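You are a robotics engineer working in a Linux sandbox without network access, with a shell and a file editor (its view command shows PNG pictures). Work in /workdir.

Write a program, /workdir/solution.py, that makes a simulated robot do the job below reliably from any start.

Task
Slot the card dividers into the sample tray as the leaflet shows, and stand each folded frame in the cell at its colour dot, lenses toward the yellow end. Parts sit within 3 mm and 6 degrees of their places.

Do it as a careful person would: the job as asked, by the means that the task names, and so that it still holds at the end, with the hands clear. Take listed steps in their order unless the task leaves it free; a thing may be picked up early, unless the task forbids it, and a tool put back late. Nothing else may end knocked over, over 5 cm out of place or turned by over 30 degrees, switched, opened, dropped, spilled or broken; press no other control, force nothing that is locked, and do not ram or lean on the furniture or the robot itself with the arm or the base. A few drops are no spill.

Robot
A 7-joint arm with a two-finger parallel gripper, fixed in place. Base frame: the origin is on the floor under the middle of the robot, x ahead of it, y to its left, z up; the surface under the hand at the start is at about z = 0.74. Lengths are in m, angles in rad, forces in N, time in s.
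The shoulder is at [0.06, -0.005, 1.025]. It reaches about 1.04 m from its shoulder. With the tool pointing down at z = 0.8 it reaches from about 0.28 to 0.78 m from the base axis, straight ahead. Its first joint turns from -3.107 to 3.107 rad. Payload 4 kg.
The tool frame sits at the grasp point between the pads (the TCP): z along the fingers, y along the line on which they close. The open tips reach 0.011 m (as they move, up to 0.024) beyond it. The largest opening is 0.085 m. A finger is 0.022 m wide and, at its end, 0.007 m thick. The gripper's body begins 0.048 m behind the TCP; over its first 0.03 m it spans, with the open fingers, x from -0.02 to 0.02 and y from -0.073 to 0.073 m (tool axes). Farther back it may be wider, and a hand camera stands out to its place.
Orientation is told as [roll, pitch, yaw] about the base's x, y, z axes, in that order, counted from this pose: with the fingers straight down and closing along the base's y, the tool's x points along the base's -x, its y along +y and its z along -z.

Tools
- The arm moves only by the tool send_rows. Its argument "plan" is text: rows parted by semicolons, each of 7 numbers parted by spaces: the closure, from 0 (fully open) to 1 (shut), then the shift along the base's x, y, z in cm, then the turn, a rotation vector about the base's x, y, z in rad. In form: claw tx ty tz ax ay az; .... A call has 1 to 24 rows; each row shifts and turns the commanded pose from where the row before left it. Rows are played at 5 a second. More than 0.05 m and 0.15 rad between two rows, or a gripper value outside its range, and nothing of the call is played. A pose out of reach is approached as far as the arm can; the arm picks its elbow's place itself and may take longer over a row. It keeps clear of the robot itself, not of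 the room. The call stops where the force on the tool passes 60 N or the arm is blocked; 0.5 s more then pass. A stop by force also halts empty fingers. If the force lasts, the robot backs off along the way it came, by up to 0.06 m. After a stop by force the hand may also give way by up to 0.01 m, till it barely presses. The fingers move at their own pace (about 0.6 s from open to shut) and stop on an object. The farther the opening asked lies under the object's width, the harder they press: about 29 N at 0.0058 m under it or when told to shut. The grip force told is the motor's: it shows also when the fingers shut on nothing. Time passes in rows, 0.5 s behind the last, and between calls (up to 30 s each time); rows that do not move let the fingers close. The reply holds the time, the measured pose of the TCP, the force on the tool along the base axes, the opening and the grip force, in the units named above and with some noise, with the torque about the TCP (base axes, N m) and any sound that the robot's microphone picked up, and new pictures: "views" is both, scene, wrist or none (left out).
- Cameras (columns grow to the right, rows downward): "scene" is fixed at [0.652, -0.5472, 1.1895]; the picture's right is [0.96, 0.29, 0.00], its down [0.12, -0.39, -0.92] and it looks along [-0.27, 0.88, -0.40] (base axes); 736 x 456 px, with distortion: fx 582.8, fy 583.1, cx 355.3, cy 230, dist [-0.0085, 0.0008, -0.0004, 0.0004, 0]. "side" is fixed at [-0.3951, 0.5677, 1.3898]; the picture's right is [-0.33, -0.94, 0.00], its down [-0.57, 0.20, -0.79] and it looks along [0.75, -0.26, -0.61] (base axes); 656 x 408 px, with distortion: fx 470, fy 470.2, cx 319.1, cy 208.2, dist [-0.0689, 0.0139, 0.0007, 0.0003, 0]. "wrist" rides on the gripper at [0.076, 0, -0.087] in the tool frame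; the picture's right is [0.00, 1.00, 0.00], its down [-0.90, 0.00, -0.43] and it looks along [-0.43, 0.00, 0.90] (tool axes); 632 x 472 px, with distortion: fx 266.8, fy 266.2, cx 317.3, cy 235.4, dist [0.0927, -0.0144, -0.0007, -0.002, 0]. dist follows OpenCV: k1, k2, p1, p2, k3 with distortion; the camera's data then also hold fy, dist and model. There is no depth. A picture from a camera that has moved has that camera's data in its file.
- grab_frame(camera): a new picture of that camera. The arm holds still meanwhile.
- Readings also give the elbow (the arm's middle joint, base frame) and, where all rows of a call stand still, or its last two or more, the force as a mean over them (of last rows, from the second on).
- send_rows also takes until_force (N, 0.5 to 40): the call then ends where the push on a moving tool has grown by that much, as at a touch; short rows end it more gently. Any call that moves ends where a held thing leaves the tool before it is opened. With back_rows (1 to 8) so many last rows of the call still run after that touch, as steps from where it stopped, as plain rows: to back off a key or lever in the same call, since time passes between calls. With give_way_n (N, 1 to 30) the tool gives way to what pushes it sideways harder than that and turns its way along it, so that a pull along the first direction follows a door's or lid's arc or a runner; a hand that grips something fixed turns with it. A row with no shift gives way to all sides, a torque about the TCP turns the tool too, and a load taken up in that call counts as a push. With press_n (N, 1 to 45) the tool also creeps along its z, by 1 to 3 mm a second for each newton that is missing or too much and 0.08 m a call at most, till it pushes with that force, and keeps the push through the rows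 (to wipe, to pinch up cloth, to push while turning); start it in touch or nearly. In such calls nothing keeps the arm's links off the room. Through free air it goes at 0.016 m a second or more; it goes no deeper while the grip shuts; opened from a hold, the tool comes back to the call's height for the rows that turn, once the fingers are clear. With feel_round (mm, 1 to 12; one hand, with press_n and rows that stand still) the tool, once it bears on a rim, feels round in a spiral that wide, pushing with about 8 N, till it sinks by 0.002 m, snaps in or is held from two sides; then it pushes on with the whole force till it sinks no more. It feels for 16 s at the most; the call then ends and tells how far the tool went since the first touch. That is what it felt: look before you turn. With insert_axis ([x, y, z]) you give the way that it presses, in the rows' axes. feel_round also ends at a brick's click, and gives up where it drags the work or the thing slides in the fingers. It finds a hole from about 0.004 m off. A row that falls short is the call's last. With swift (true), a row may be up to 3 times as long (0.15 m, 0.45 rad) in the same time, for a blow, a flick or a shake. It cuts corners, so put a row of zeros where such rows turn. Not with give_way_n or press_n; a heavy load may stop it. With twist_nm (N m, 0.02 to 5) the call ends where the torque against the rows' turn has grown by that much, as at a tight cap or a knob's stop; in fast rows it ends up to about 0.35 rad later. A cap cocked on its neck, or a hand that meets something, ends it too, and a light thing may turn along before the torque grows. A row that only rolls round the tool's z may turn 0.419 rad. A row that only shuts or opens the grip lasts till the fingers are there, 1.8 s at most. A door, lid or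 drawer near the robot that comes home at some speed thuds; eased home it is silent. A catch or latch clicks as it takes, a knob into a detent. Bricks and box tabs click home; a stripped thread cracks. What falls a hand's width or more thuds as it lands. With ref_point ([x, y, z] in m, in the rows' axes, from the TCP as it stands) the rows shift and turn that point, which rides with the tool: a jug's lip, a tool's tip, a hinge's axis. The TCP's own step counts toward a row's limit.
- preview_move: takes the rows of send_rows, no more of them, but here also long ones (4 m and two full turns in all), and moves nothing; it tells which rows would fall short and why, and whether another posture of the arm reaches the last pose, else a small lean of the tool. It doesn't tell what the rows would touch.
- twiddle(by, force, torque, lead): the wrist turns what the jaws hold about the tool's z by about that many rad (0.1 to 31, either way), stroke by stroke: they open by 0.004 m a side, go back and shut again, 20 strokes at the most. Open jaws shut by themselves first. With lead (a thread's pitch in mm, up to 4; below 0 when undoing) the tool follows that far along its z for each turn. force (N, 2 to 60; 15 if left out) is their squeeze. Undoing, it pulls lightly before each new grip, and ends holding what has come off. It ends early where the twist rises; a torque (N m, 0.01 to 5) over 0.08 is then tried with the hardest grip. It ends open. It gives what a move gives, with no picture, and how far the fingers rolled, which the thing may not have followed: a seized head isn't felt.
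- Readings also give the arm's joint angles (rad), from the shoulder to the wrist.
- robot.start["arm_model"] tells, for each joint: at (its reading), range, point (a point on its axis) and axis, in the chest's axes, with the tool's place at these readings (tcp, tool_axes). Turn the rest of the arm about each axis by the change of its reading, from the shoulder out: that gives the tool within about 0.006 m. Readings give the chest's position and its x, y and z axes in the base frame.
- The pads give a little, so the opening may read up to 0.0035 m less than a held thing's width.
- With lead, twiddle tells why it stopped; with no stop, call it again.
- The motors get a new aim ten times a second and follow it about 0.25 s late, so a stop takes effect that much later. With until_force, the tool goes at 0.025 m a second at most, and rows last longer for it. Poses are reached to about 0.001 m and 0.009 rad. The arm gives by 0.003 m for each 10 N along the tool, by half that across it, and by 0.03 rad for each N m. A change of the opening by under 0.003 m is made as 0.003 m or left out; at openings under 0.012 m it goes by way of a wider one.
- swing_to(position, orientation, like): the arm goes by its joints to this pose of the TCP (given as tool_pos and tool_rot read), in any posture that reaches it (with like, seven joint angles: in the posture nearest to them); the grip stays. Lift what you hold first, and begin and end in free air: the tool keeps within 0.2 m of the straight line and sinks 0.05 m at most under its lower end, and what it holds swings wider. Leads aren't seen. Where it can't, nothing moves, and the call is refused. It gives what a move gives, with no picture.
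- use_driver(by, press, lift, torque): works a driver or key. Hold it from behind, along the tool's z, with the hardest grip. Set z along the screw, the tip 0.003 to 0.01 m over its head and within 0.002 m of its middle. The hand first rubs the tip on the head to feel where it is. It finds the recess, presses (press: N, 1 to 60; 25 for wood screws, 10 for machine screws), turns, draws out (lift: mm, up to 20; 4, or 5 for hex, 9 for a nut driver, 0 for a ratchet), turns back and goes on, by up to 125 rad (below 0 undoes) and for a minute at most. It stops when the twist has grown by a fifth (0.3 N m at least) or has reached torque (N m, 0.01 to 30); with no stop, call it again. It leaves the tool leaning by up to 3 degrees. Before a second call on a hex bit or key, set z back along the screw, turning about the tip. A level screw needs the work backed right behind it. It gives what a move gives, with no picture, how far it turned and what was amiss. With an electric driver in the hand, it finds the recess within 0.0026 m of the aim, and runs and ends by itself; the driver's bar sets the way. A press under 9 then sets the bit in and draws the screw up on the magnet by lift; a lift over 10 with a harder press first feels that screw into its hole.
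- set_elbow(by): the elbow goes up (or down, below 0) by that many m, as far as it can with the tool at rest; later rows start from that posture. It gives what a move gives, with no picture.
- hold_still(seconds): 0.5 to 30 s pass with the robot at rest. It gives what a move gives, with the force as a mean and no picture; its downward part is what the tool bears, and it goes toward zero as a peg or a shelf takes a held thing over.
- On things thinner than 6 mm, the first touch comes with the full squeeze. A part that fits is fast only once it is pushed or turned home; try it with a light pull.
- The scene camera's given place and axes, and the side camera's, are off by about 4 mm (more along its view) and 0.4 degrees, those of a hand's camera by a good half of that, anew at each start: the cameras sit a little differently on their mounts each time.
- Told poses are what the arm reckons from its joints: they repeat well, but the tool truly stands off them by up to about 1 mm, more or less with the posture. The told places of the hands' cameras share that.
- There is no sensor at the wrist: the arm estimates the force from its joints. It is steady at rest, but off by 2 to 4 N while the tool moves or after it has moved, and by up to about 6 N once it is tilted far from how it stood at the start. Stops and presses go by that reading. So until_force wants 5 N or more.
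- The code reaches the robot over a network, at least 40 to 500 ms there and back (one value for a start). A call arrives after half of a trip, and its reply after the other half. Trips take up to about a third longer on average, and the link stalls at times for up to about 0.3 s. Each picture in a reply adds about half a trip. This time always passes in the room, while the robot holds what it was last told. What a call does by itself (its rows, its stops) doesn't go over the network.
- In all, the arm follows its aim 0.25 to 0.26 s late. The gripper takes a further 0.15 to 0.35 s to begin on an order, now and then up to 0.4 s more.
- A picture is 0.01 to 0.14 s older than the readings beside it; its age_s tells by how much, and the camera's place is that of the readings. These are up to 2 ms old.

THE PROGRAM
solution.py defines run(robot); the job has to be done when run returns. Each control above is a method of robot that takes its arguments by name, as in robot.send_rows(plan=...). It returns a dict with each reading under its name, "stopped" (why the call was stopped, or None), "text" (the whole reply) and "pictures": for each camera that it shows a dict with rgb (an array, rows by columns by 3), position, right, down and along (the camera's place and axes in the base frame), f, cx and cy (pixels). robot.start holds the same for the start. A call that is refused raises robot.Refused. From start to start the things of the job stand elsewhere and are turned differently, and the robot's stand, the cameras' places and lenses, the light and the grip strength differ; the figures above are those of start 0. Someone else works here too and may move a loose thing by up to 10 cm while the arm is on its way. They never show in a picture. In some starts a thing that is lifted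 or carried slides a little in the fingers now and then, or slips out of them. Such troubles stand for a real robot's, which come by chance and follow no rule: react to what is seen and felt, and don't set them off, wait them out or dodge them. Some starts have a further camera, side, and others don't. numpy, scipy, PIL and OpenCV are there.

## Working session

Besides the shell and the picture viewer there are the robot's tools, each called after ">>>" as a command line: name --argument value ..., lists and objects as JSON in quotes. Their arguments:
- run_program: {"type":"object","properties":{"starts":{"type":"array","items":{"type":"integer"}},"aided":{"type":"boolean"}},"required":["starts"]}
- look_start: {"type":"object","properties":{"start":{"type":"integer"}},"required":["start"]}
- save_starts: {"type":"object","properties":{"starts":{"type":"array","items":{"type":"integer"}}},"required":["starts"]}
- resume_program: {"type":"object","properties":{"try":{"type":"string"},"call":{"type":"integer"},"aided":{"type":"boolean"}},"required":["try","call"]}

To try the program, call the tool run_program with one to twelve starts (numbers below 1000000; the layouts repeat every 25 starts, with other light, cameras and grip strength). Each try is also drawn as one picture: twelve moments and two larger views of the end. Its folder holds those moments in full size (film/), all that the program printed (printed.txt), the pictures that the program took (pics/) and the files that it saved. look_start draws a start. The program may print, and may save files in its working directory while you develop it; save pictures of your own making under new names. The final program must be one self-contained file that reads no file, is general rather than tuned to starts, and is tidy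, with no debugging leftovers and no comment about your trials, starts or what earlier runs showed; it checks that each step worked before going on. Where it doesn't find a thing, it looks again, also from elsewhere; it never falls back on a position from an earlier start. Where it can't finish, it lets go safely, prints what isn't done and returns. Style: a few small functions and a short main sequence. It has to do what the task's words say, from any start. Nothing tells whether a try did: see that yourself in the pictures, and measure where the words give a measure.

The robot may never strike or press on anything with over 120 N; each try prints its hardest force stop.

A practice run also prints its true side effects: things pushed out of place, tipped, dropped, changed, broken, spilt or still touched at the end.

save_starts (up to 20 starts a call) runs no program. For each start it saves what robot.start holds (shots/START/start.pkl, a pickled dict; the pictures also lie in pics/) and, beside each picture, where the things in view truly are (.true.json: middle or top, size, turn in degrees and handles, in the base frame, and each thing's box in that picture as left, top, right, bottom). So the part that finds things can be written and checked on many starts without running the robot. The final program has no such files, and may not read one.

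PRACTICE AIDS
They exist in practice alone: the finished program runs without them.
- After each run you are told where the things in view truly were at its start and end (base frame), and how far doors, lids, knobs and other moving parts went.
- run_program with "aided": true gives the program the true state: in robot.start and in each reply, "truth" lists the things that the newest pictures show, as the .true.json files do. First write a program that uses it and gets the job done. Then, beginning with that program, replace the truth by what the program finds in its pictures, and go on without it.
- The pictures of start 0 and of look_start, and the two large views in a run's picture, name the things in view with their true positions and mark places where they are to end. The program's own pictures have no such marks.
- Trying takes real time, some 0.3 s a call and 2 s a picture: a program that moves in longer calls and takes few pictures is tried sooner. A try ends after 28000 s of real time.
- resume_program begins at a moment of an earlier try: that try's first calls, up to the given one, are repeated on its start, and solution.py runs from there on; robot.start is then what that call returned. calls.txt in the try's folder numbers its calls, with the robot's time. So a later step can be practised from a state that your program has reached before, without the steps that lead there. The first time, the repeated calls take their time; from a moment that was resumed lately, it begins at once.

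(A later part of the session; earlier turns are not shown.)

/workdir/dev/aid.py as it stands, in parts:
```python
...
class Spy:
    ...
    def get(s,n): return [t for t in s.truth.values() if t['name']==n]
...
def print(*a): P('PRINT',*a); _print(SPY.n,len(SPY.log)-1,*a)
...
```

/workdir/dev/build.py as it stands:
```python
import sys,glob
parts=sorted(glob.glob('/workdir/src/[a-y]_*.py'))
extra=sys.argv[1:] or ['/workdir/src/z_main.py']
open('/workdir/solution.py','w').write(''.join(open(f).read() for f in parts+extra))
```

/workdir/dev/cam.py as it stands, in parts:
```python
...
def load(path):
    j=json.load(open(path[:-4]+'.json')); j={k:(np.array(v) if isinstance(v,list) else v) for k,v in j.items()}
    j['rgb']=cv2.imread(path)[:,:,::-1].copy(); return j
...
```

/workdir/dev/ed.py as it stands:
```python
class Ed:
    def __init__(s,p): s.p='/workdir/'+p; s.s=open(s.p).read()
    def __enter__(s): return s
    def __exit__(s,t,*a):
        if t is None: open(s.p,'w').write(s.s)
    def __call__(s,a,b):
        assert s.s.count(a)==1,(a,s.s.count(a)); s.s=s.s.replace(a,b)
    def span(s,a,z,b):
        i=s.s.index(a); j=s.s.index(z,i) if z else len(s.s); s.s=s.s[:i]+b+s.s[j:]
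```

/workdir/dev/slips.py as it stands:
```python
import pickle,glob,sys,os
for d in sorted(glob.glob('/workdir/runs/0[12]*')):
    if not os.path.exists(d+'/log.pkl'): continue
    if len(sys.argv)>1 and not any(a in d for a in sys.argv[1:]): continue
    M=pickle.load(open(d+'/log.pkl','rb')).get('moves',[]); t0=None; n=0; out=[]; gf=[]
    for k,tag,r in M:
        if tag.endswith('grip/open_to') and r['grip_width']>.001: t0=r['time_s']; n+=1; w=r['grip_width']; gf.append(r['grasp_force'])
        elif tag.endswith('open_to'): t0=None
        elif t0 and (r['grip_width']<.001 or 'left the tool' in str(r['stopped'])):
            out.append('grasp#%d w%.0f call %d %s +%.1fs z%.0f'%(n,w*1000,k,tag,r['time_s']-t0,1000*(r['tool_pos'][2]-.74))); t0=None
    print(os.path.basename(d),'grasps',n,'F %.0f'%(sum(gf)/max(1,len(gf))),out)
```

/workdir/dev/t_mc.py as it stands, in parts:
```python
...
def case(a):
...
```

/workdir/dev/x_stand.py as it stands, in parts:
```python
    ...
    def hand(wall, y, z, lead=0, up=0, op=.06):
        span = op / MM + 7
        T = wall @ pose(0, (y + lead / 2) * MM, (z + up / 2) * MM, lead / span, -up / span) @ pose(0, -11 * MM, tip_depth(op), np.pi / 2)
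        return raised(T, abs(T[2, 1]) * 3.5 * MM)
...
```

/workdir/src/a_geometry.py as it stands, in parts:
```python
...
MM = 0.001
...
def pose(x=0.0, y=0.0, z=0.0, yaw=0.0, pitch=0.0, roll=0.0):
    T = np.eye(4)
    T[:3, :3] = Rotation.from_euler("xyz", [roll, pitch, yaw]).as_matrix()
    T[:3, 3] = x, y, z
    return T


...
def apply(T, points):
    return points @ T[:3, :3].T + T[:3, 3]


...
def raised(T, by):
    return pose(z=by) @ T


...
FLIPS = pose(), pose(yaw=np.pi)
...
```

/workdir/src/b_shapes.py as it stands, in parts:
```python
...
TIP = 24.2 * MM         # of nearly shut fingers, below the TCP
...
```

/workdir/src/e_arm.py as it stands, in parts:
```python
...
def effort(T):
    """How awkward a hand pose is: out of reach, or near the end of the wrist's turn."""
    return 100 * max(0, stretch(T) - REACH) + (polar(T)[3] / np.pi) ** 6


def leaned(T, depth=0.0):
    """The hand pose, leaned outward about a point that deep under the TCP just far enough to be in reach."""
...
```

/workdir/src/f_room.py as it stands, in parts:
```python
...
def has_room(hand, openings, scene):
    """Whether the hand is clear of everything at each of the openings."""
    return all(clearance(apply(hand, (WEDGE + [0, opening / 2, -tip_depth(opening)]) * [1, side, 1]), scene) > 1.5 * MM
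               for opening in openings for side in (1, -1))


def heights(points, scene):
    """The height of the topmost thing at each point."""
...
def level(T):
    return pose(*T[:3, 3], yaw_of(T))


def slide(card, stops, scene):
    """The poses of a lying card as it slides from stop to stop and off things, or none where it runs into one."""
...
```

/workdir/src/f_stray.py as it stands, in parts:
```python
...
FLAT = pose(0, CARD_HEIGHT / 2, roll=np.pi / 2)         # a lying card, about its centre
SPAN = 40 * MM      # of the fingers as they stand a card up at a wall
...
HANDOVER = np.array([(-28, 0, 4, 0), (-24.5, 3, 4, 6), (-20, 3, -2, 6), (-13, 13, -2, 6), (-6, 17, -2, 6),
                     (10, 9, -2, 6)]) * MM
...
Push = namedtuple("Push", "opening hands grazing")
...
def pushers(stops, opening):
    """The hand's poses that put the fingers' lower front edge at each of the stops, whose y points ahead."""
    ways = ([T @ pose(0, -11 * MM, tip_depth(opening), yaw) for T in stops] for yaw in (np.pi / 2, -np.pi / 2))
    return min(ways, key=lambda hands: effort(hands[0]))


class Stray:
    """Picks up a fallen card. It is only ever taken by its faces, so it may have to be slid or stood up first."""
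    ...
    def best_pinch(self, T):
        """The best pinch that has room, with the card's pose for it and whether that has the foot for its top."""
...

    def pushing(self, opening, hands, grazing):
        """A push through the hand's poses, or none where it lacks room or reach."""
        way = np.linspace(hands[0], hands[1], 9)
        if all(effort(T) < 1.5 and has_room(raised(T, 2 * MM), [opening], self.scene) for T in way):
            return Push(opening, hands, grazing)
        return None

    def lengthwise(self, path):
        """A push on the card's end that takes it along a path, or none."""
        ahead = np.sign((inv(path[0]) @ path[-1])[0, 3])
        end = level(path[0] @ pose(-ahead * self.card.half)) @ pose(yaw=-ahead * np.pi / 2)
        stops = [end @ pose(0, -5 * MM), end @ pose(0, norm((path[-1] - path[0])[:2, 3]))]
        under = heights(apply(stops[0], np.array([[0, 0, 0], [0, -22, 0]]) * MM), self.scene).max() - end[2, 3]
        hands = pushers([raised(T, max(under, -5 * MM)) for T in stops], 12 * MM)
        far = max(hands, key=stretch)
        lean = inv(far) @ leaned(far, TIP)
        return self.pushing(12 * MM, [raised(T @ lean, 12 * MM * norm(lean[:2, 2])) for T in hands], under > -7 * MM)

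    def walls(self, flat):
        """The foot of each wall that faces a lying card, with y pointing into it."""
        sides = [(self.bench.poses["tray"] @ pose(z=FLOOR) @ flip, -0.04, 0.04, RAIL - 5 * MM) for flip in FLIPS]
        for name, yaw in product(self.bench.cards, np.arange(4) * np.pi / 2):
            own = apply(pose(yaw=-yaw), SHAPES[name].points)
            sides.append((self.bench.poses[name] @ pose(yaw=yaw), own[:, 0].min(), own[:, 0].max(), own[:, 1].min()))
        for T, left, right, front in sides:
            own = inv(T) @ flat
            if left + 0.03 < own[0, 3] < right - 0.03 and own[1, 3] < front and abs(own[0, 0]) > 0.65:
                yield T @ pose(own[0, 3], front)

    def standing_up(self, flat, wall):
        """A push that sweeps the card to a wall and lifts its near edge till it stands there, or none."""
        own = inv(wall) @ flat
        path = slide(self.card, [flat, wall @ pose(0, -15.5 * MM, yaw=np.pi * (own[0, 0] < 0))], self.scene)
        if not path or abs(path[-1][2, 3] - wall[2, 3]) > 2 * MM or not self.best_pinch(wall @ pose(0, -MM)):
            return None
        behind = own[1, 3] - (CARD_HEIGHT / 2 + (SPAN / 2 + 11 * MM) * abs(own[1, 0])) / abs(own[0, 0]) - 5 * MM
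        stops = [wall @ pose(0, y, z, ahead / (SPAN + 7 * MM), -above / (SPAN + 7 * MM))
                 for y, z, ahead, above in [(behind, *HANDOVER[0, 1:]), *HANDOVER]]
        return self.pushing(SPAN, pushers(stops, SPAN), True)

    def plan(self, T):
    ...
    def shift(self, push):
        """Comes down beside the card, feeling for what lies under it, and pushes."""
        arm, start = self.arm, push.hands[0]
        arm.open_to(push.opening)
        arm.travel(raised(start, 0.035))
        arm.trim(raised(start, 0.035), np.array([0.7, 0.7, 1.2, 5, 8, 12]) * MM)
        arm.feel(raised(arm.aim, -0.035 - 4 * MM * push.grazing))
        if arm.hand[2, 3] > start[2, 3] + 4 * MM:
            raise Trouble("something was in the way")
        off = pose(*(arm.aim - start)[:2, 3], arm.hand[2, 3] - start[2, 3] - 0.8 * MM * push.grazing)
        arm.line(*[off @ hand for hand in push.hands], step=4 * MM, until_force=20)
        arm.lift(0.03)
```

View /tmp/m_lean.jpg

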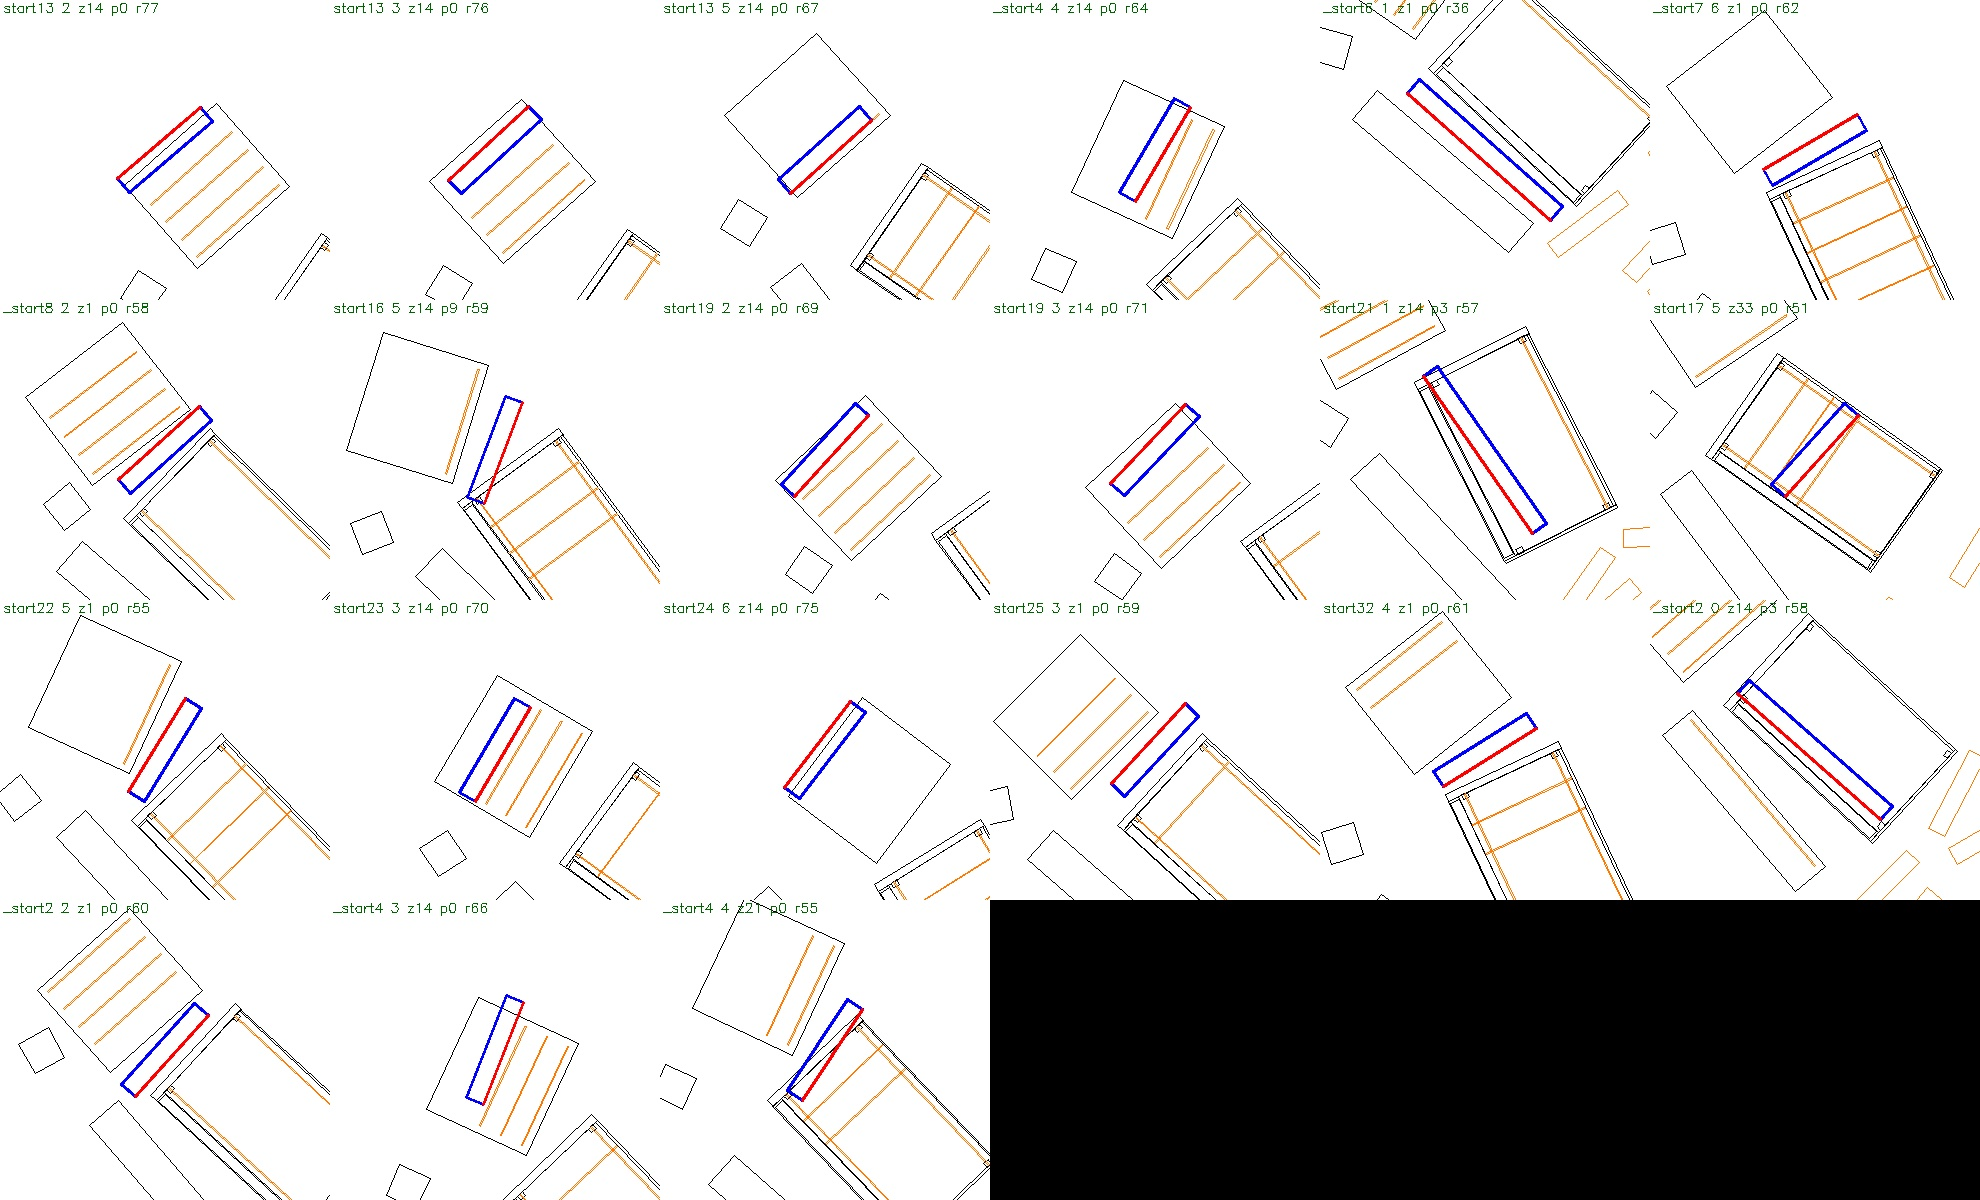

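```bash
cd /workdir/dev; cat > t_mc1.py <<'EOF'
from t_mc import *
import t_mc, lib
R=sorted(glob.glob('/workdir/runs/011*')+glob.glob('/workdir/runs/012*')+glob.glob('/workdir/runs/020*')+glob.glob('/workdir/runs/022*'))
R=[r for r in R if all(n in pickle.load(open(r+'/log.pkl','rb')).get('poses',{}) for n in ('tray','long holder','short holder'))]
_plan=Stray.plan
def plan(s,T):
    flat=(T if T[2, 1] > 0 else T @ FLIPS[1]) @ inv(FLAT); out=[]
    for by in np.arange(-12,13)*.015:
        path=slide(s.card,[flat,level(flat)@pose(by)],s.scene) if by else [flat]
        if not path: out.append('%d:blk'%(by*1000)); continue
        first=by and s.lengthwise(path)
        o='%d:%s%s'%(by*1000,'P' if first else '-','p' if s.best_pinch(path[-1]@FLAT) else '')
        for w in s.walls(path[-1]):
            own=inv(w)@path[-1]
            if own[1,3]<-.12: continue
            p2=slide(s.card,[path[-1],w@pose(0,-15.5*MM,yaw=np.pi*(own[0,0]<0))],s.scene)
            o+='[%d %s]'%(own[1,3]*1000,'blk' if not p2 else 'z' if abs(p2[-1][2,3]-w[2,3])>2*MM else 'nopinch' if not s.best_pinch(w@pose(0,-MM)) else 'OK' if s.standing_up(path[-1],w) else 'room')
        out.append(o)
    print(' '.join(out)); return _plan(s,T)
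Stray.plan=plan
for seed in map(int,sys.argv[1:]):
    print(seed); print(case((R[seed//1000],seed%1000%7,seed))[:5])
EOF
python3 t_mc1.py 3003 3005 6004 14003 19003 9006 10002 21003 13005 16005 27004 15001; python3 slips.py 2>&1 | tail -30
```

```text
3003
-180:- -164:- -150:- -135:- -120:- -105:- -90:- -75:- -60:P -45:P -30:P -15:P 0:- 15:- 30:- 45:-p 60:-p 75:-p 90:-p 105:-p 120:- 135:- 150:- 164:- 180:-
('start13', 3, 3003, 'FAIL', [-396, 73, 14, 0, 0, -102])
3005
-180:blk -164:blk -150:blk -135:blk -120:blk -105:blk -90:blk -75:blk -60:blk -45:-p -30:-p -15:-p 0:- 15:- 30:- 45:-p 60:-p 75:-p 90:-p 105:-p 120:- 135:- 150:- 164:- 180:-
('start13', 5, 3005, 'FAIL', [-294, 21, 14, 0, 0, 76])
6004
-180:- -164:- -150:- -135:- -120:-[-107 blk] -105:-p[-111 blk] -90:-p[-116 blk] -75:-p -60:-p -45:-p -30:- -15:- 0:- 15:P 30:P 45:P 60:P 75:P 90:P 105:P 120:P 135:P 150:P 164:P 180:P
('_start4', 4, 6004, 'FAIL', [-301, 49, 14, 0, 0, 106])
14003
-180:- -164:- -150:- -135:P -120:P -105:P -90:P -75:P -60:P -45:P -30:P -15:P 0:- 15:- 30:- 45:- 60:-p 75:-p 90:-p 105:-p 120:- 135:- 150:- 164:- 180:-
('start19', 3, 14003, 'FAIL', [-351, -127, 14, 0, 0, -80])
19003
-180:blk -164:blk -150:blk -135:blk -120:blk -105:blk -90:blk -75:blk -60:-p -45:-p -30:-p -15:- 0:- 15:P 30:P 45:P 60:P 75:P 90:P 105:P 120:P 135:P 150:P 164:P 180:-
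('start23', 3, 19003, 'FAIL', [-342, -21, 14, 0, 0, 96])
9006
-180:- -164:- -150:- -135:- -120:- -105:- -90:- -75:- -60:-[-34 OK] -45:-[-33 OK] -30:-[-31 OK][-51 room] -15:-[-30 OK][-49 room] 0:-[-28 room][-47 room] 15:P[-27 room][-45 room] 30:P[-25 room][-43 room] 45:P[-23 room][-41 room] 60:P[-22 room][-39 room] 75:P[-38 room] 90:P[-36 room] 105:P 120:P 135:P 150:P 164:blk 180:blk
('_start7', 6, 9006, 'FAIL', [-188, -7, 1, 0, 0, -84])
10002
-180:P -164:P -150:P -135:P -120:P -105:P -90:P -75:P -60:P -45:P -30:P[-25 room][-23 room] -15:P[-26 room][-24 room] 0:-[-27 room][-25 room] 15:P[-28 room][-26 nopinch] 30:P[-29 room][-27 nopinch] 45:P[-30 room][-28 room] 60:P[-31 room][-29 room] 75:blk 90:blk 105:blk 120:blk 135:blk 150:blk 164:blk 180:blk
('_start8', 2, 10002, 'FAIL', [-187, 17, 1, 0, 0, -94])
21003
-180:P -164:P -150:P -135:P -120:P -105:P -90:P -75:P -60:P -45:P -30:P[-35 room] -15:P[-35 room] 0:-[-35 room][-36 room] 15:P[-36 room][-37 room] 30:P[-36 room][-37 room] 45:P[-36 room][-38 nopinch] 60:P[-36 room][-38 room] 75:P[-36 room][-39 room] 90:P[-36 room][-39 room] 105:P[-40 room] 120:blk 135:blk 150:blk 164:blk 180:blk
('start25', 3, 21003, 'FAIL', [-196, 21, 1, 0, 0, -90])
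13005
-180:blk -164:blk -150:blk -135:blk -120:blk -105:blk -90:blk -75:blk -60:blk -45:blk -30:blk -15:blk 0:-[-31 blk][-47 blk] 15:-[-39 room][-48 nopinch] 30:-[-47 room][-49 nopinch] 45:-[-56 room][-50 room] 60:-[-64 room][-51 OK] 75:-[-72 room][-52 OK] 90:-[-52 OK] 105:- 120:- 135:- 150:- 164:- 180:-
('start16', 5, 13005, 'FAIL', [-191, -9, 14, 0, 9, 123])
16005
-180:-p -164:blk -150:blk -135:blk -120:blk -105:blk -90:-p -75:-p -60:-p -45:-p -30:-p -15:-p 0:- 15:-p 30:-p 45:-p 60:-p 75:-p 90:-p 105:-p 120:-p 135:-p 150:-p 164:-p 180:-
('start17', 5, 16005, 'FAIL', [-27, 1, 33, 0, 0, 83])
27004
-180:blk -164:blk -150:blk -135:blk -120:blk -105:blk -90:blk -75:blk -60:blk -45:blk -30:blk -15:blk 0:- 15:-p[-44 z] 30:-p[-2 z][-46 z] 45:-p[-5 z][-48 z] 60:-p[-50 nopinch] 75:-p[-52 nopinch] 90:-p[-55 room] 105:-p[-57 room] 120:-p[-59 OK] 135:-p 150:-p 164:- 180:-
('_start4', 4, 27004, 'FAIL', [-155, 15, 21, 0, 0, 103])
15001
-180:blk -164:blk -150:blk -135:blk -120:blk -105:blk -90:blk -75:blk -60:blk -45:-p -30:-p -15:-p 0:- 15:-[-19 z] 30:blk 45:blk 60:blk 75:blk 90:blk 105:blk 120:blk 135:blk 150:blk 164:blk 180:blk
('start21', 1, 15001, 'FAIL', [-18, -53, 14, 0, 3, 8])
014_start15 grasps 0 F 0 []
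015_start15 grasps 3 F 36 []
016_start15 grasps 16 F 35 ['grasp#1 w59 call 41 stage/carry/visit/travel +5.2s z121', 'grasp#5 w59 call 113 stage/carry/visit/travel +3.7s z121', 'grasp#6 w6 call 128 stage/carry/visit/travel +3.2s z116', 'grasp#10 w58 call 280 stage/carry/visit/travel +13.0s z77']
017_start15 grasps 7 F 35 ['grasp#5 w60 call 141 stage/carry/visit/locate/survey +24.4s z339']
018_start15 grasps 0 F 0 []
019_start15 grasps 10 F 35 ['grasp#5 w59 call 125 stage/set_down/trim +10.8s z68']
020_start17 grasps 16 F 19 []
020_start18 grasps 48 F 26 ['grasp#1 w2 call 42 insert +10.3s z64', 'grasp#2 w2 call 55 insert/visit/travel +8.2s z111', 'grasp#13 w4 call 353 take/pinch/lift +1.1s z64']
020_start22 grasps 14 F 30 []
020_start23 grasps 15 F 36 []
020_start24 grasps 15 F 17 []
020_start25 grasps 13 F 35 []
020_start31 grasps 13 F 41 ['grasp#5 w2 call 116 take/pinch/lift +1.2s z90']
020_start32 grasps 15 F 22 ['grasp#3 w2 call 82 take/pinch/lift +0.9s z90', 'grasp#14 w24 call 314 carry/visit/travel +2.6s z120', 'grasp#15 w60 call 349 stage/travel +9.2s z119']
021_start23 grasps 15 F 37 []
021_start31 grasps 13 F 41 []
021_start32 grasps 15 F 22 ['grasp#11 w24 call 252 carry/visit/travel +2.9s z120']
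021_start43 grasps 13 F 33 ['grasp#5 w2 call 139 insert/visit/travel +3.2s z121']
022_start1 grasps 7 F 21 []
022_start2 grasps 7 F 20 []
022_start3 grasps 2 F 36 []
022_start4 grasps 7 F 31 []
024_start1 grasps 1 F 22 []
024_start2 grasps 6 F 17 []
025_start1 grasps 9 F 17 []
025_start2 grasps 7 F 15 []
026_start1 grasps 1 F 0 []
027_start1 grasps 0 F 0 []
028_start1 grasps 0 F 0 []
029_start1 grasps 0 F 0 []
```

```bash
cd /workdir/dev; cat > /tmp/e1.py <<'EOF'
from ed import Ed
with Ed('src/f_stray.py') as r:
    r.span('        hands = pushers([raised(T, max(under','    def walls','''        for opening, aside in np.array([(12, 0), (0, 0), (0, -3), (0, 3)]) * MM:
            hands = pushers([T @ pose(aside, 0, max(under, -5 * MM)) for T in stops], opening)
            far = max(hands, key=stretch)
            lean = inv(far) @ leaned(far, TIP)
            hands = [raised(T @ lean, 12 * MM * norm(lean[:2, 2])) for T in hands]
            if self.can_push(hands, opening):
                return Push(opening, hands, under > -7 * MM)
        return None

''')
    r.span('    def pushing(self','    def lengthwise','''    def can_push(self, hands, opening):
        """Whether the hand has the room and the reach for the first stretch of a push."""
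        return all(effort(T) < 1.5 and has_room(raised(T, 2 * MM), [opening], self.scene)
                   for T in np.linspace(hands[0], hands[1], 9))

''')
    r('''        stops = [wall @ pose(0, y, z, ahead / (SPAN + 7 * MM), -above / (SPAN + 7 * MM))
                 for y, z, ahead, above in [(behind, *HANDOVER[0, 1:]), *HANDOVER]]
        return self.pushing(SPAN, pushers(stops, SPAN), True)
''','''        hands = pushers([wall @ pose(0, y, z, ahead / (SPAN + 7 * MM), -above / (SPAN + 7 * MM))
                         for y, z, ahead, above in [(behind, *HANDOVER[0, 1:]), *HANDOVER]], SPAN)
        return Push(SPAN, hands, True) if self.can_push(hands, SPAN) else None
''')
EOF
PYTHONPATH=. python3 /tmp/e1.py && python3 t_mc1.py 3003 3005 6004 14003 19003 9006 13005 27004 15001 | cut -c1-420
```

```text
3003
-180:- -164:P -150:P -135:P -120:P -105:P -90:P -75:P -60:P -45:P -30:P -15:P 0:- 15:- 30:- 45:-p 60:-p 75:-p 90:-p 105:-p 120:- 135:- 150:- 164:- 180:-
('start13', 3, 3003, 'FAIL', [-396, 73, 14, 0, 0, -102])
3005
-180:blk -164:blk -150:blk -135:blk -120:blk -105:blk -90:blk -75:blk -60:blk -45:Pp -30:Pp -15:Pp 0:- 15:- 30:- 45:-p 60:-p 75:-p 90:-p 105:-p 120:- 135:- 150:- 164:- 180:-
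('start13', 5, 3005, 'along pinch', [-294, 21, 14, 0, 0, 76])
6004
-180:- -164:- -150:- -135:- -120:-[-107 blk] -105:-p[-111 blk] -90:-p[-116 blk] -75:-p -60:-p -45:-p -30:- -15:- 0:- 15:P 30:P 45:P 60:P 75:P 90:P 105:P 120:P 135:P 150:P 164:P 180:P
('_start4', 4, 6004, 'FAIL', [-301, 49, 14, 0, 0, 106])
14003
-180:P -164:P -150:P -135:P -120:P -105:P -90:P -75:P -60:P -45:P -30:P -15:P 0:- 15:- 30:- 45:- 60:-p 75:-p 90:-p 105:-p 120:- 135:- 150:- 164:- 180:-
('start19', 3, 14003, 'FAIL', [-351, -127, 14, 0, 0, -80])
19003
-180:blk -164:blk -150:blk -135:blk -120:blk -105:blk -90:blk -75:blk -60:Pp -45:Pp -30:Pp -15:P 0:- 15:P 30:P 45:P 60:P 75:P 90:P 105:P 120:P 135:P 150:P 164:P 180:P
('start23', 3, 19003, 'along pinch', [-342, -21, 14, 0, 0, 96])
9006
-180:P -164:P -150:P -135:P -120:P -105:P -90:P -75:P -60:P[-34 OK] -45:P[-33 OK] -30:P[-31 OK][-51 room] -15:P[-30 OK][-49 room] 0:-[-28 room][-47 room] 15:P[-27 room][-45 room] 30:P[-25 room][-43 room] 45:P[-23 room][-41 room] 60:P[-22 room][-39 room] 75:P[-38 room] 90:P[-36 room] 105:P 120:P 135:P 150:P 164:blk 180:blk
-180:P -164:P -150:P -135:P -120:P -105:P -90:P -75:P -60:P -45:P[-34 OK] -30:P[-33 OK] -15:P[-31 OK][-51 room] 0:-[-30 OK][-49 room] 15:P[-28 room][-47 room] 30:P[-27 room][-45 room] 45:P[-25 room][-43 room] 60:P[-23 room][-41 room] 75:P[-22 room][-39 room] 90:P[-38 room] 105:P[-36 room] 120:P 135:P 150:P 164:P 180:blk
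('_start7', 6, 9006, 'along stand', [-188, -7, 1, 0, 0, -84])
13005
-180:blk -164:blk -150:blk -135:blk -120:blk -105:blk -90:blk -75:blk -60:blk -45:blk -30:blk -15:blk 0:-[-31 blk][-47 blk] 15:-[-39 room][-48 nopinch] 30:-[-47 room][-49 nopinch] 45:-[-56 room][-50 room] 60:-[-64 room][-51 OK] 75:-[-72 room][-52 OK] 90:-[-52 OK] 105:- 120:- 135:- 150:- 164:- 180:-
('start16', 5, 13005, 'FAIL', [-191, -9, 14, 0, 9, 123])
27004
-180:blk -164:blk -150:blk -135:blk -120:blk -105:blk -90:blk -75:blk -60:blk -45:blk -30:blk -15:blk 0:- 15:-p[-44 z] 30:-p[-2 z][-46 z] 45:-p[-5 z][-48 z] 60:-p[-50 nopinch] 75:-p[-52 nopinch] 90:-p[-55 room] 105:-p[-57 room] 120:-p[-59 OK] 135:-p 150:-p 164:- 180:-
('_start4', 4, 27004, 'FAIL', [-155, 15, 21, 0, 0, 103])
15001
-180:blk -164:blk -150:blk -135:blk -120:blk -105:blk -90:blk -75:blk -60:blk -45:-p -30:-p -15:-p 0:- 15:-[-19 z] 30:blk 45:blk 60:blk 75:blk 90:blk 105:blk 120:blk 135:blk 150:blk 164:blk 180:blk
('start21', 1, 15001, 'FAIL', [-18, -53, 14, 0, 3, 8])
```

```bash
cd /workdir; grep -l -i "drag" runs/*/log.txt runs/*/printed.txt dev/*.py src_021/*.py runs/*/*.py 2>/dev/null | head -20; ls runs/022_start1 | head; grep -h -i "drag" runs/022*/log.txt | head -20 | cut -c1-200; grep -n -A16 "def drag" dev/solution_023.py | head -60
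```

```text
runs/024_start1/log.txt
runs/024_start2/log.txt
runs/024_start1/printed.txt
runs/024_start2/printed.txt
dev/aid.py
runs/024_start1/solution.py
runs/024_start2/solution.py
runs/025_start1/solution.py
runs/025_start2/solution.py
runs/026_start1/solution.py
runs/027_start1/solution.py
runs/028_start1/solution.py
runs/029_start1/solution.py
runs/030_start1/solution.py
runs/030_start2/solution.py
runs/030_start3/solution.py
runs/030_start4/solution.py
calls.txt
film
film.png
log.pkl
log.txt
pics
printed.txt
solution.py
```

```bash
cd /workdir; grep -n -i -B2 -A18 "def drag" runs/024_start1/solution.py | head -70; grep -h -i -A3 "drag" runs/024_start*/printed.txt | head -40 | cut -c1-200; grep -n -i drag runs/030_start1/solution.py | cut -c1-150
```

```text
1089-        raise Trouble("the fallen card lies out of the fingers' reach")
1090-
1091:    def drag(self, path):
1092-        """Presses the fingertips on the card's face and takes it along."""
1093-        arm, tip = self.arm, tip_depth(SPAN)
1094-        hands = min(([leaned(T @ pose(z=MM + tip, yaw=yaw), tip) for T in path] for yaw in (np.pi / 2, -np.pi / 2)),
1095-                    key=lambda hands: max(map(effort, hands)))
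1096-        arm.open_to(SPAN)
1097-        arm.travel(raised(hands[0], 0.025))
1098-        arm.trim(raised(hands[0], 0.025))
1099-        arm.feel(raised(arm.aim, -0.03))
1100-        arm.play([pose(*(arm.aim - hands[0])[:3, 3]) @ hand for hand in hands[::-2][::-1]], press_n=7)
1101-        arm.aim, self.near = arm.hand, path[-1] @ FLAT
1102-        arm.lift(0.03)
1103-
1104-    def stand_up(self, wall):
1105-        """Pushes the lying card to the wall, and lifts its near edge on an arc till it leans there."""
1106-        arm, start = self.arm, self.pusher(wall, CARD_HEIGHT + 5 * MM, 0)
1107-        arm.open_to(SPAN)
1108-        arm.travel(raised(start, 0.04))
1109-        arm.trim(raised(start, 0.04), FINE)
47 18 DRAG (5, [-3, -263, 1, 0, 0, -161])
59 21 FOUND 0.97 963 [   0 -273    2   91    0 -162]  [ 0.58 -1.07  0.59] yaw -0.3 tilt 91/90
59 21 DRAG (5, [-3, -263, 1, 0, 0, -161])
73 24 FOUND 0.97 965 [   0 -273    2   91    0 -162]  [ 0.43 -0.98  0.55] yaw -0.3 tilt 91/90
73 24 DRAG (5, [-4, -263, 1, 0, 0, -161])
86 27 FOUND 0.97 964 [   0 -273    2   91    0 -162]  [ 0.36 -1.03  0.66] yaw -0.3 tilt 91/90
86 27 DRAG (5, [-4, -263, 1, 0, 0, -161])
100 30 FOUND 0.97 964 [  -1 -273    2   91    0 -162]  [ 0.33 -0.99  0.52] yaw -0.3 tilt 91/90
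100 30 DRAG (5, [-4, -263, 1, 0, 0, -161])
113 33 FOUND 0.97 961 [  -1 -272    2   91    0 -162]  [ 0.19 -0.76  0.3 ] yaw -0.3 tilt 91/90
113 33 DRAG (5, [-4, -263, 1, 0, 0, -161])
127 36 FOUND 0.97 960 [   0 -272    2   91    0 -162]  [ 0.7  -0.93  0.07] yaw -0.2 tilt 91/90
127 36 DRAG (5, [-3, -263, 1, 0, 0, -161])
141 39 FOUND 0.98 967 [  -1 -272    1   91    0 -162]  [ 0.54 -0.47 -0.04] yaw -0.1 tilt 91/90
141 39 DRAG (5, [-3, -263, 1, 0, 0, -161])
149 39 TROUBLE recover the fallen card could not be picked up
159 43 FOUND 0.97 964 [   0 -272    2   91    0 -162]  [ 1.29 -0.68  0.39] yaw -0.2 tilt 91/90
159 43 DRAG (5, [-3, -264, 1, 0, 0, -161])
173 46 FOUND 0.97 960 [  -1 -272    2   91    0 -162]  [ 0.63 -1.1   0.38] yaw -0.3 tilt 91/90
173 46 DRAG (5, [-4, -264, 1, 0, 0, -161])
186 49 FOUND 0.97 967 [   0 -272    2   91    0 -162]  [ 1.09 -0.88 -0.  ] yaw -0.1 tilt 91/90
186 49 DRAG (5, [-3, -264, 1, 0, 0, -161])
200 52 FOUND 0.97 963 [   0 -272    2   91    0 -162]  [ 1.03 -1.35 -0.05] yaw -0.2 tilt 91/90
200 52 DRAG (5, [-3, -264, 1, 0, 0, -161])
214 55 FOUND 0.97 966 [   0 -272    2   91    0 -162]  [ 1.22 -0.77  0.06] yaw -0.2 tilt 91/90
214 55 DRAG (5, [-3, -264, 1, 0, 0, -161])
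228 58 FOUND 0.97 963 [   0 -272    2   91    0 -162]  [ 1.23 -0.99  0.11] yaw -0.2 tilt 91/90
228 58 DRAG (5, [-3, -264, 1, 0, 0, -161])
242 61 FOUND 0.97 961 [   0 -271    2   91    0 -162]  [ 0.34 -1.21  0.56] yaw -0.2 tilt 91/90
242 61 DRAG (5, [-3, -264, 1, 0, 0, -161])
256 64 FOUND 0.97 960 [  -1 -272    2   91    0 -162]  [ 0.14 -0.91  0.63] yaw -0.2 tilt 91/90
256 64 DRAG (5, [-3, -264, 1, 0, 0, -161])
264 64 TROUBLE recover the fallen card could not be picked up
274 68 FOUND 0.98 972 [  -1 -272    2   91    0 -162]  [ 0.27 -0.73  0.57] yaw -0.2 tilt 91/90
274 68 DRAG (5, [-3, -264, 1, 0, 0, -161])
288 71 FOUND 0.97 967 [  -1 -272    1   92    0 -162]  [ 0.13 -0.33  0.57] yaw -0.2 tilt 92/90
288 71 DRAG (5, [-4, -264, 1, 0, 0, -161])
302 74 FOUND 0.98 967 [  -1 -271    2   91    0 -162]  [ 0.54 -0.62  0.61] yaw -0.1 tilt 91/90
302 74 DRAG (5, [-3, -264, 1, 0, 0, -161])
316 77 FOUND 0.98 973 [  -1 -271    2   91    0 -162]  [ 0.27 -0.7   0.4 ] yaw -0.2 tilt 91/90
1465:WATCH=set('survey locate get_ready visit take pinch insert inspect is_home in_hand carry stage set_down trim touch feel grip open_to lift travel 
```

```bash
cd /workdir/dev; cat > /tmp/e1.py <<'EOF'
from ed import Ed
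with Ed('src/f_stray.py') as r:
    r.span('        stops = [end @ pose(0, -5 * MM), end','            far = max(hands','''        way = np.outer(np.arange(-27 * MM, norm((path[-1] - path[0])[:2, 3]), MM), [0, 1, 0])
        tops = heights(apply(end, way), self.scene) - end[2, 3]
        grazing = tops[:22].max() > max(tops.max() - 0.5 * MM, -7 * MM)
        z = max(tops.max() + 0.7 * MM * (not grazing), -5 * MM)
        for opening, aside in np.array([(12, 0), (0, 0), (0, -3), (0, 3)]) * MM:
            hands = pushers([end @ pose(aside, y, z) for y in (-5 * MM, way[-1, 1])], opening)
''')
    r('''            if self.can_push(hands, opening):
                return Push(opening, hands, under > -7 * MM)
''','''            if z < 0.5 * MM and self.can_push(hands, opening):
                return Push(opening, hands, grazing)
''')
    r('''        off = pose(*(arm.aim - start)[:2, 3], arm.hand[2, 3] - start[2, 3] - 0.8 * MM * push.grazing)
''','''        off = pose(*(arm.aim - start)[:2, 3], (arm.hand[2, 3] - start[2, 3] - 0.8 * MM) * push.grazing)
''')
EOF
PYTHONPATH=. python3 /tmp/e1.py && python3 t_mc.py 0 && python3 t_mc.py 1
```

```text
Counter({'pinch': 40, 'foot pinch': 6, 'FAIL': 5, 'along pinch': 2, 'along foot pinch': 2, 'stand': 1})
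Counter({'pinch': 78, 'along pinch': 29, 'along foot pinch': 13, 'foot pinch': 8, 'FAIL': 8, 'along stand': 3, 'stand': 1})
('start13', 2, 3002, 'FAIL', [-431, 57, 14, 0, 0, -105])
('_start6', 1, 8001, 'FAIL', [-10, -135, 1, 0, 0, 1])
('_start8', 2, 10002, 'FAIL', [-187, 17, 1, 0, 0, -94])
('start16', 1, 13001, 'FAIL', [66, -147, 14, 0, 0, -176])
('start16', 5, 13005, 'FAIL', [-191, -9, 14, 0, 9, 123])
('start21', 1, 15001, 'FAIL', [-18, -53, 14, 0, 3, 8])
('start24', 6, 20006, 'FAIL', [-376, -59, 14, 0, 0, -69])
('start25', 3, 21003, 'FAIL', [-196, 21, 1, 0, 0, -90])
('start32', 4, 23004, 'FAIL', [-195, -18, 1, 0, 0, 97])
('_start2', 0, 25000, 'FAIL', [-10, -58, 14, 0, 3, 1])
('_start2', 1, 25001, 'FAIL', [-26, -49, 14, 0, 3, 0])
('_start2', 2, 25002, 'FAIL', [-191, -36, 1, 0, 0, 91])
('_start4', 4, 27004, 'FAIL', [-155, 15, 21, 0, 0, 103])
Counter({'pinch': 30, 'foot pinch': 17, 'along pinch': 4, 'stand': 3, 'along foot pinch': 2})
Counter({'pinch': 88, 'along pinch': 25, 'along foot pinch': 13, 'foot pinch': 10, 'FAIL': 2, 'along stand': 1, 'stand': 1})
('start14', 3, 4010, 'FAIL', [-269, -131, 33, 0, 0, 106])
('_start2', 4, 25011, 'FAIL', [-307, -36, 14, 0, 0, -91])
```

```bash
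cd /workdir/dev; python3 t_mc1.py 13001 25001 20006 3002 | cut -c1-620
```

```text
13001
-180:blk -164:blk -150:blk -135:blk -120:blk -105:blk -90:blk -75:blk -60:blk -45:blk -30:blk -15:P[-43 blk] 0:-[-44 z] 15:-p[-45 z] 30:-p[-46 z] 45:-p[-47 z] 60:-p[-48 z] 75:-p[-50 z] 90:-p[-51 z] 105:-p[-52 z] 120:-p[-53 room] 135:-p[-54 blk] 150:-p[-56 blk] 164:-p[-57 blk] 180:-p[-58 blk]
('start16', 1, 13001, 'FAIL', [66, -147, 14, 0, 0, -176])
25001
-180:blk -164:blk -150:blk -135:blk -120:blk -105:blk -90:blk -75:blk -60:-p[-104 blk] -45:-p[-106 blk] -30:-p[-108 blk] -15:-p[-109 blk] 0:-[-111 blk] 15:P[-113 blk] 30:blk 45:blk 60:blk 75:blk 90:blk 105:blk 120:blk 135:blk 150:blk 164:blk 180:blk
('_start2', 1, 25001, 'FAIL', [-26, -49, 14, 0, 3, 0])
20006
-180:P -164:P -150:P -135:P -120:P -105:P -90:P -75:P -60:P -45:P -30:P -15:P 0:- 15:- 30:-p 45:-p 60:-p 75:-p 90:-p 105:- 120:- 135:- 150:- 164:- 180:-
('start24', 6, 20006, 'FAIL', [-376, -59, 14, 0, 0, -69])
3002
-180:P -164:P -150:P -135:P -120:P -105:P -90:P -75:P -60:P -45:- -30:- -15:- 0:- 15:-p 30:-p 45:-p[0 room] 60:-p 75:-p 90:- 105:- 120:- 135:- 150:- 164:- 180:-
('start13', 2, 3002, 'FAIL', [-431, 57, 14, 0, 0, -105])
```

```bash
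cd /workdir; python3 dev/build.py src/z_main.py dev/aid.py dev/x_cdrop.py; python3 -c "import ast;ast.parse(open('solution.py').read())"
```

```text
(no output)
```

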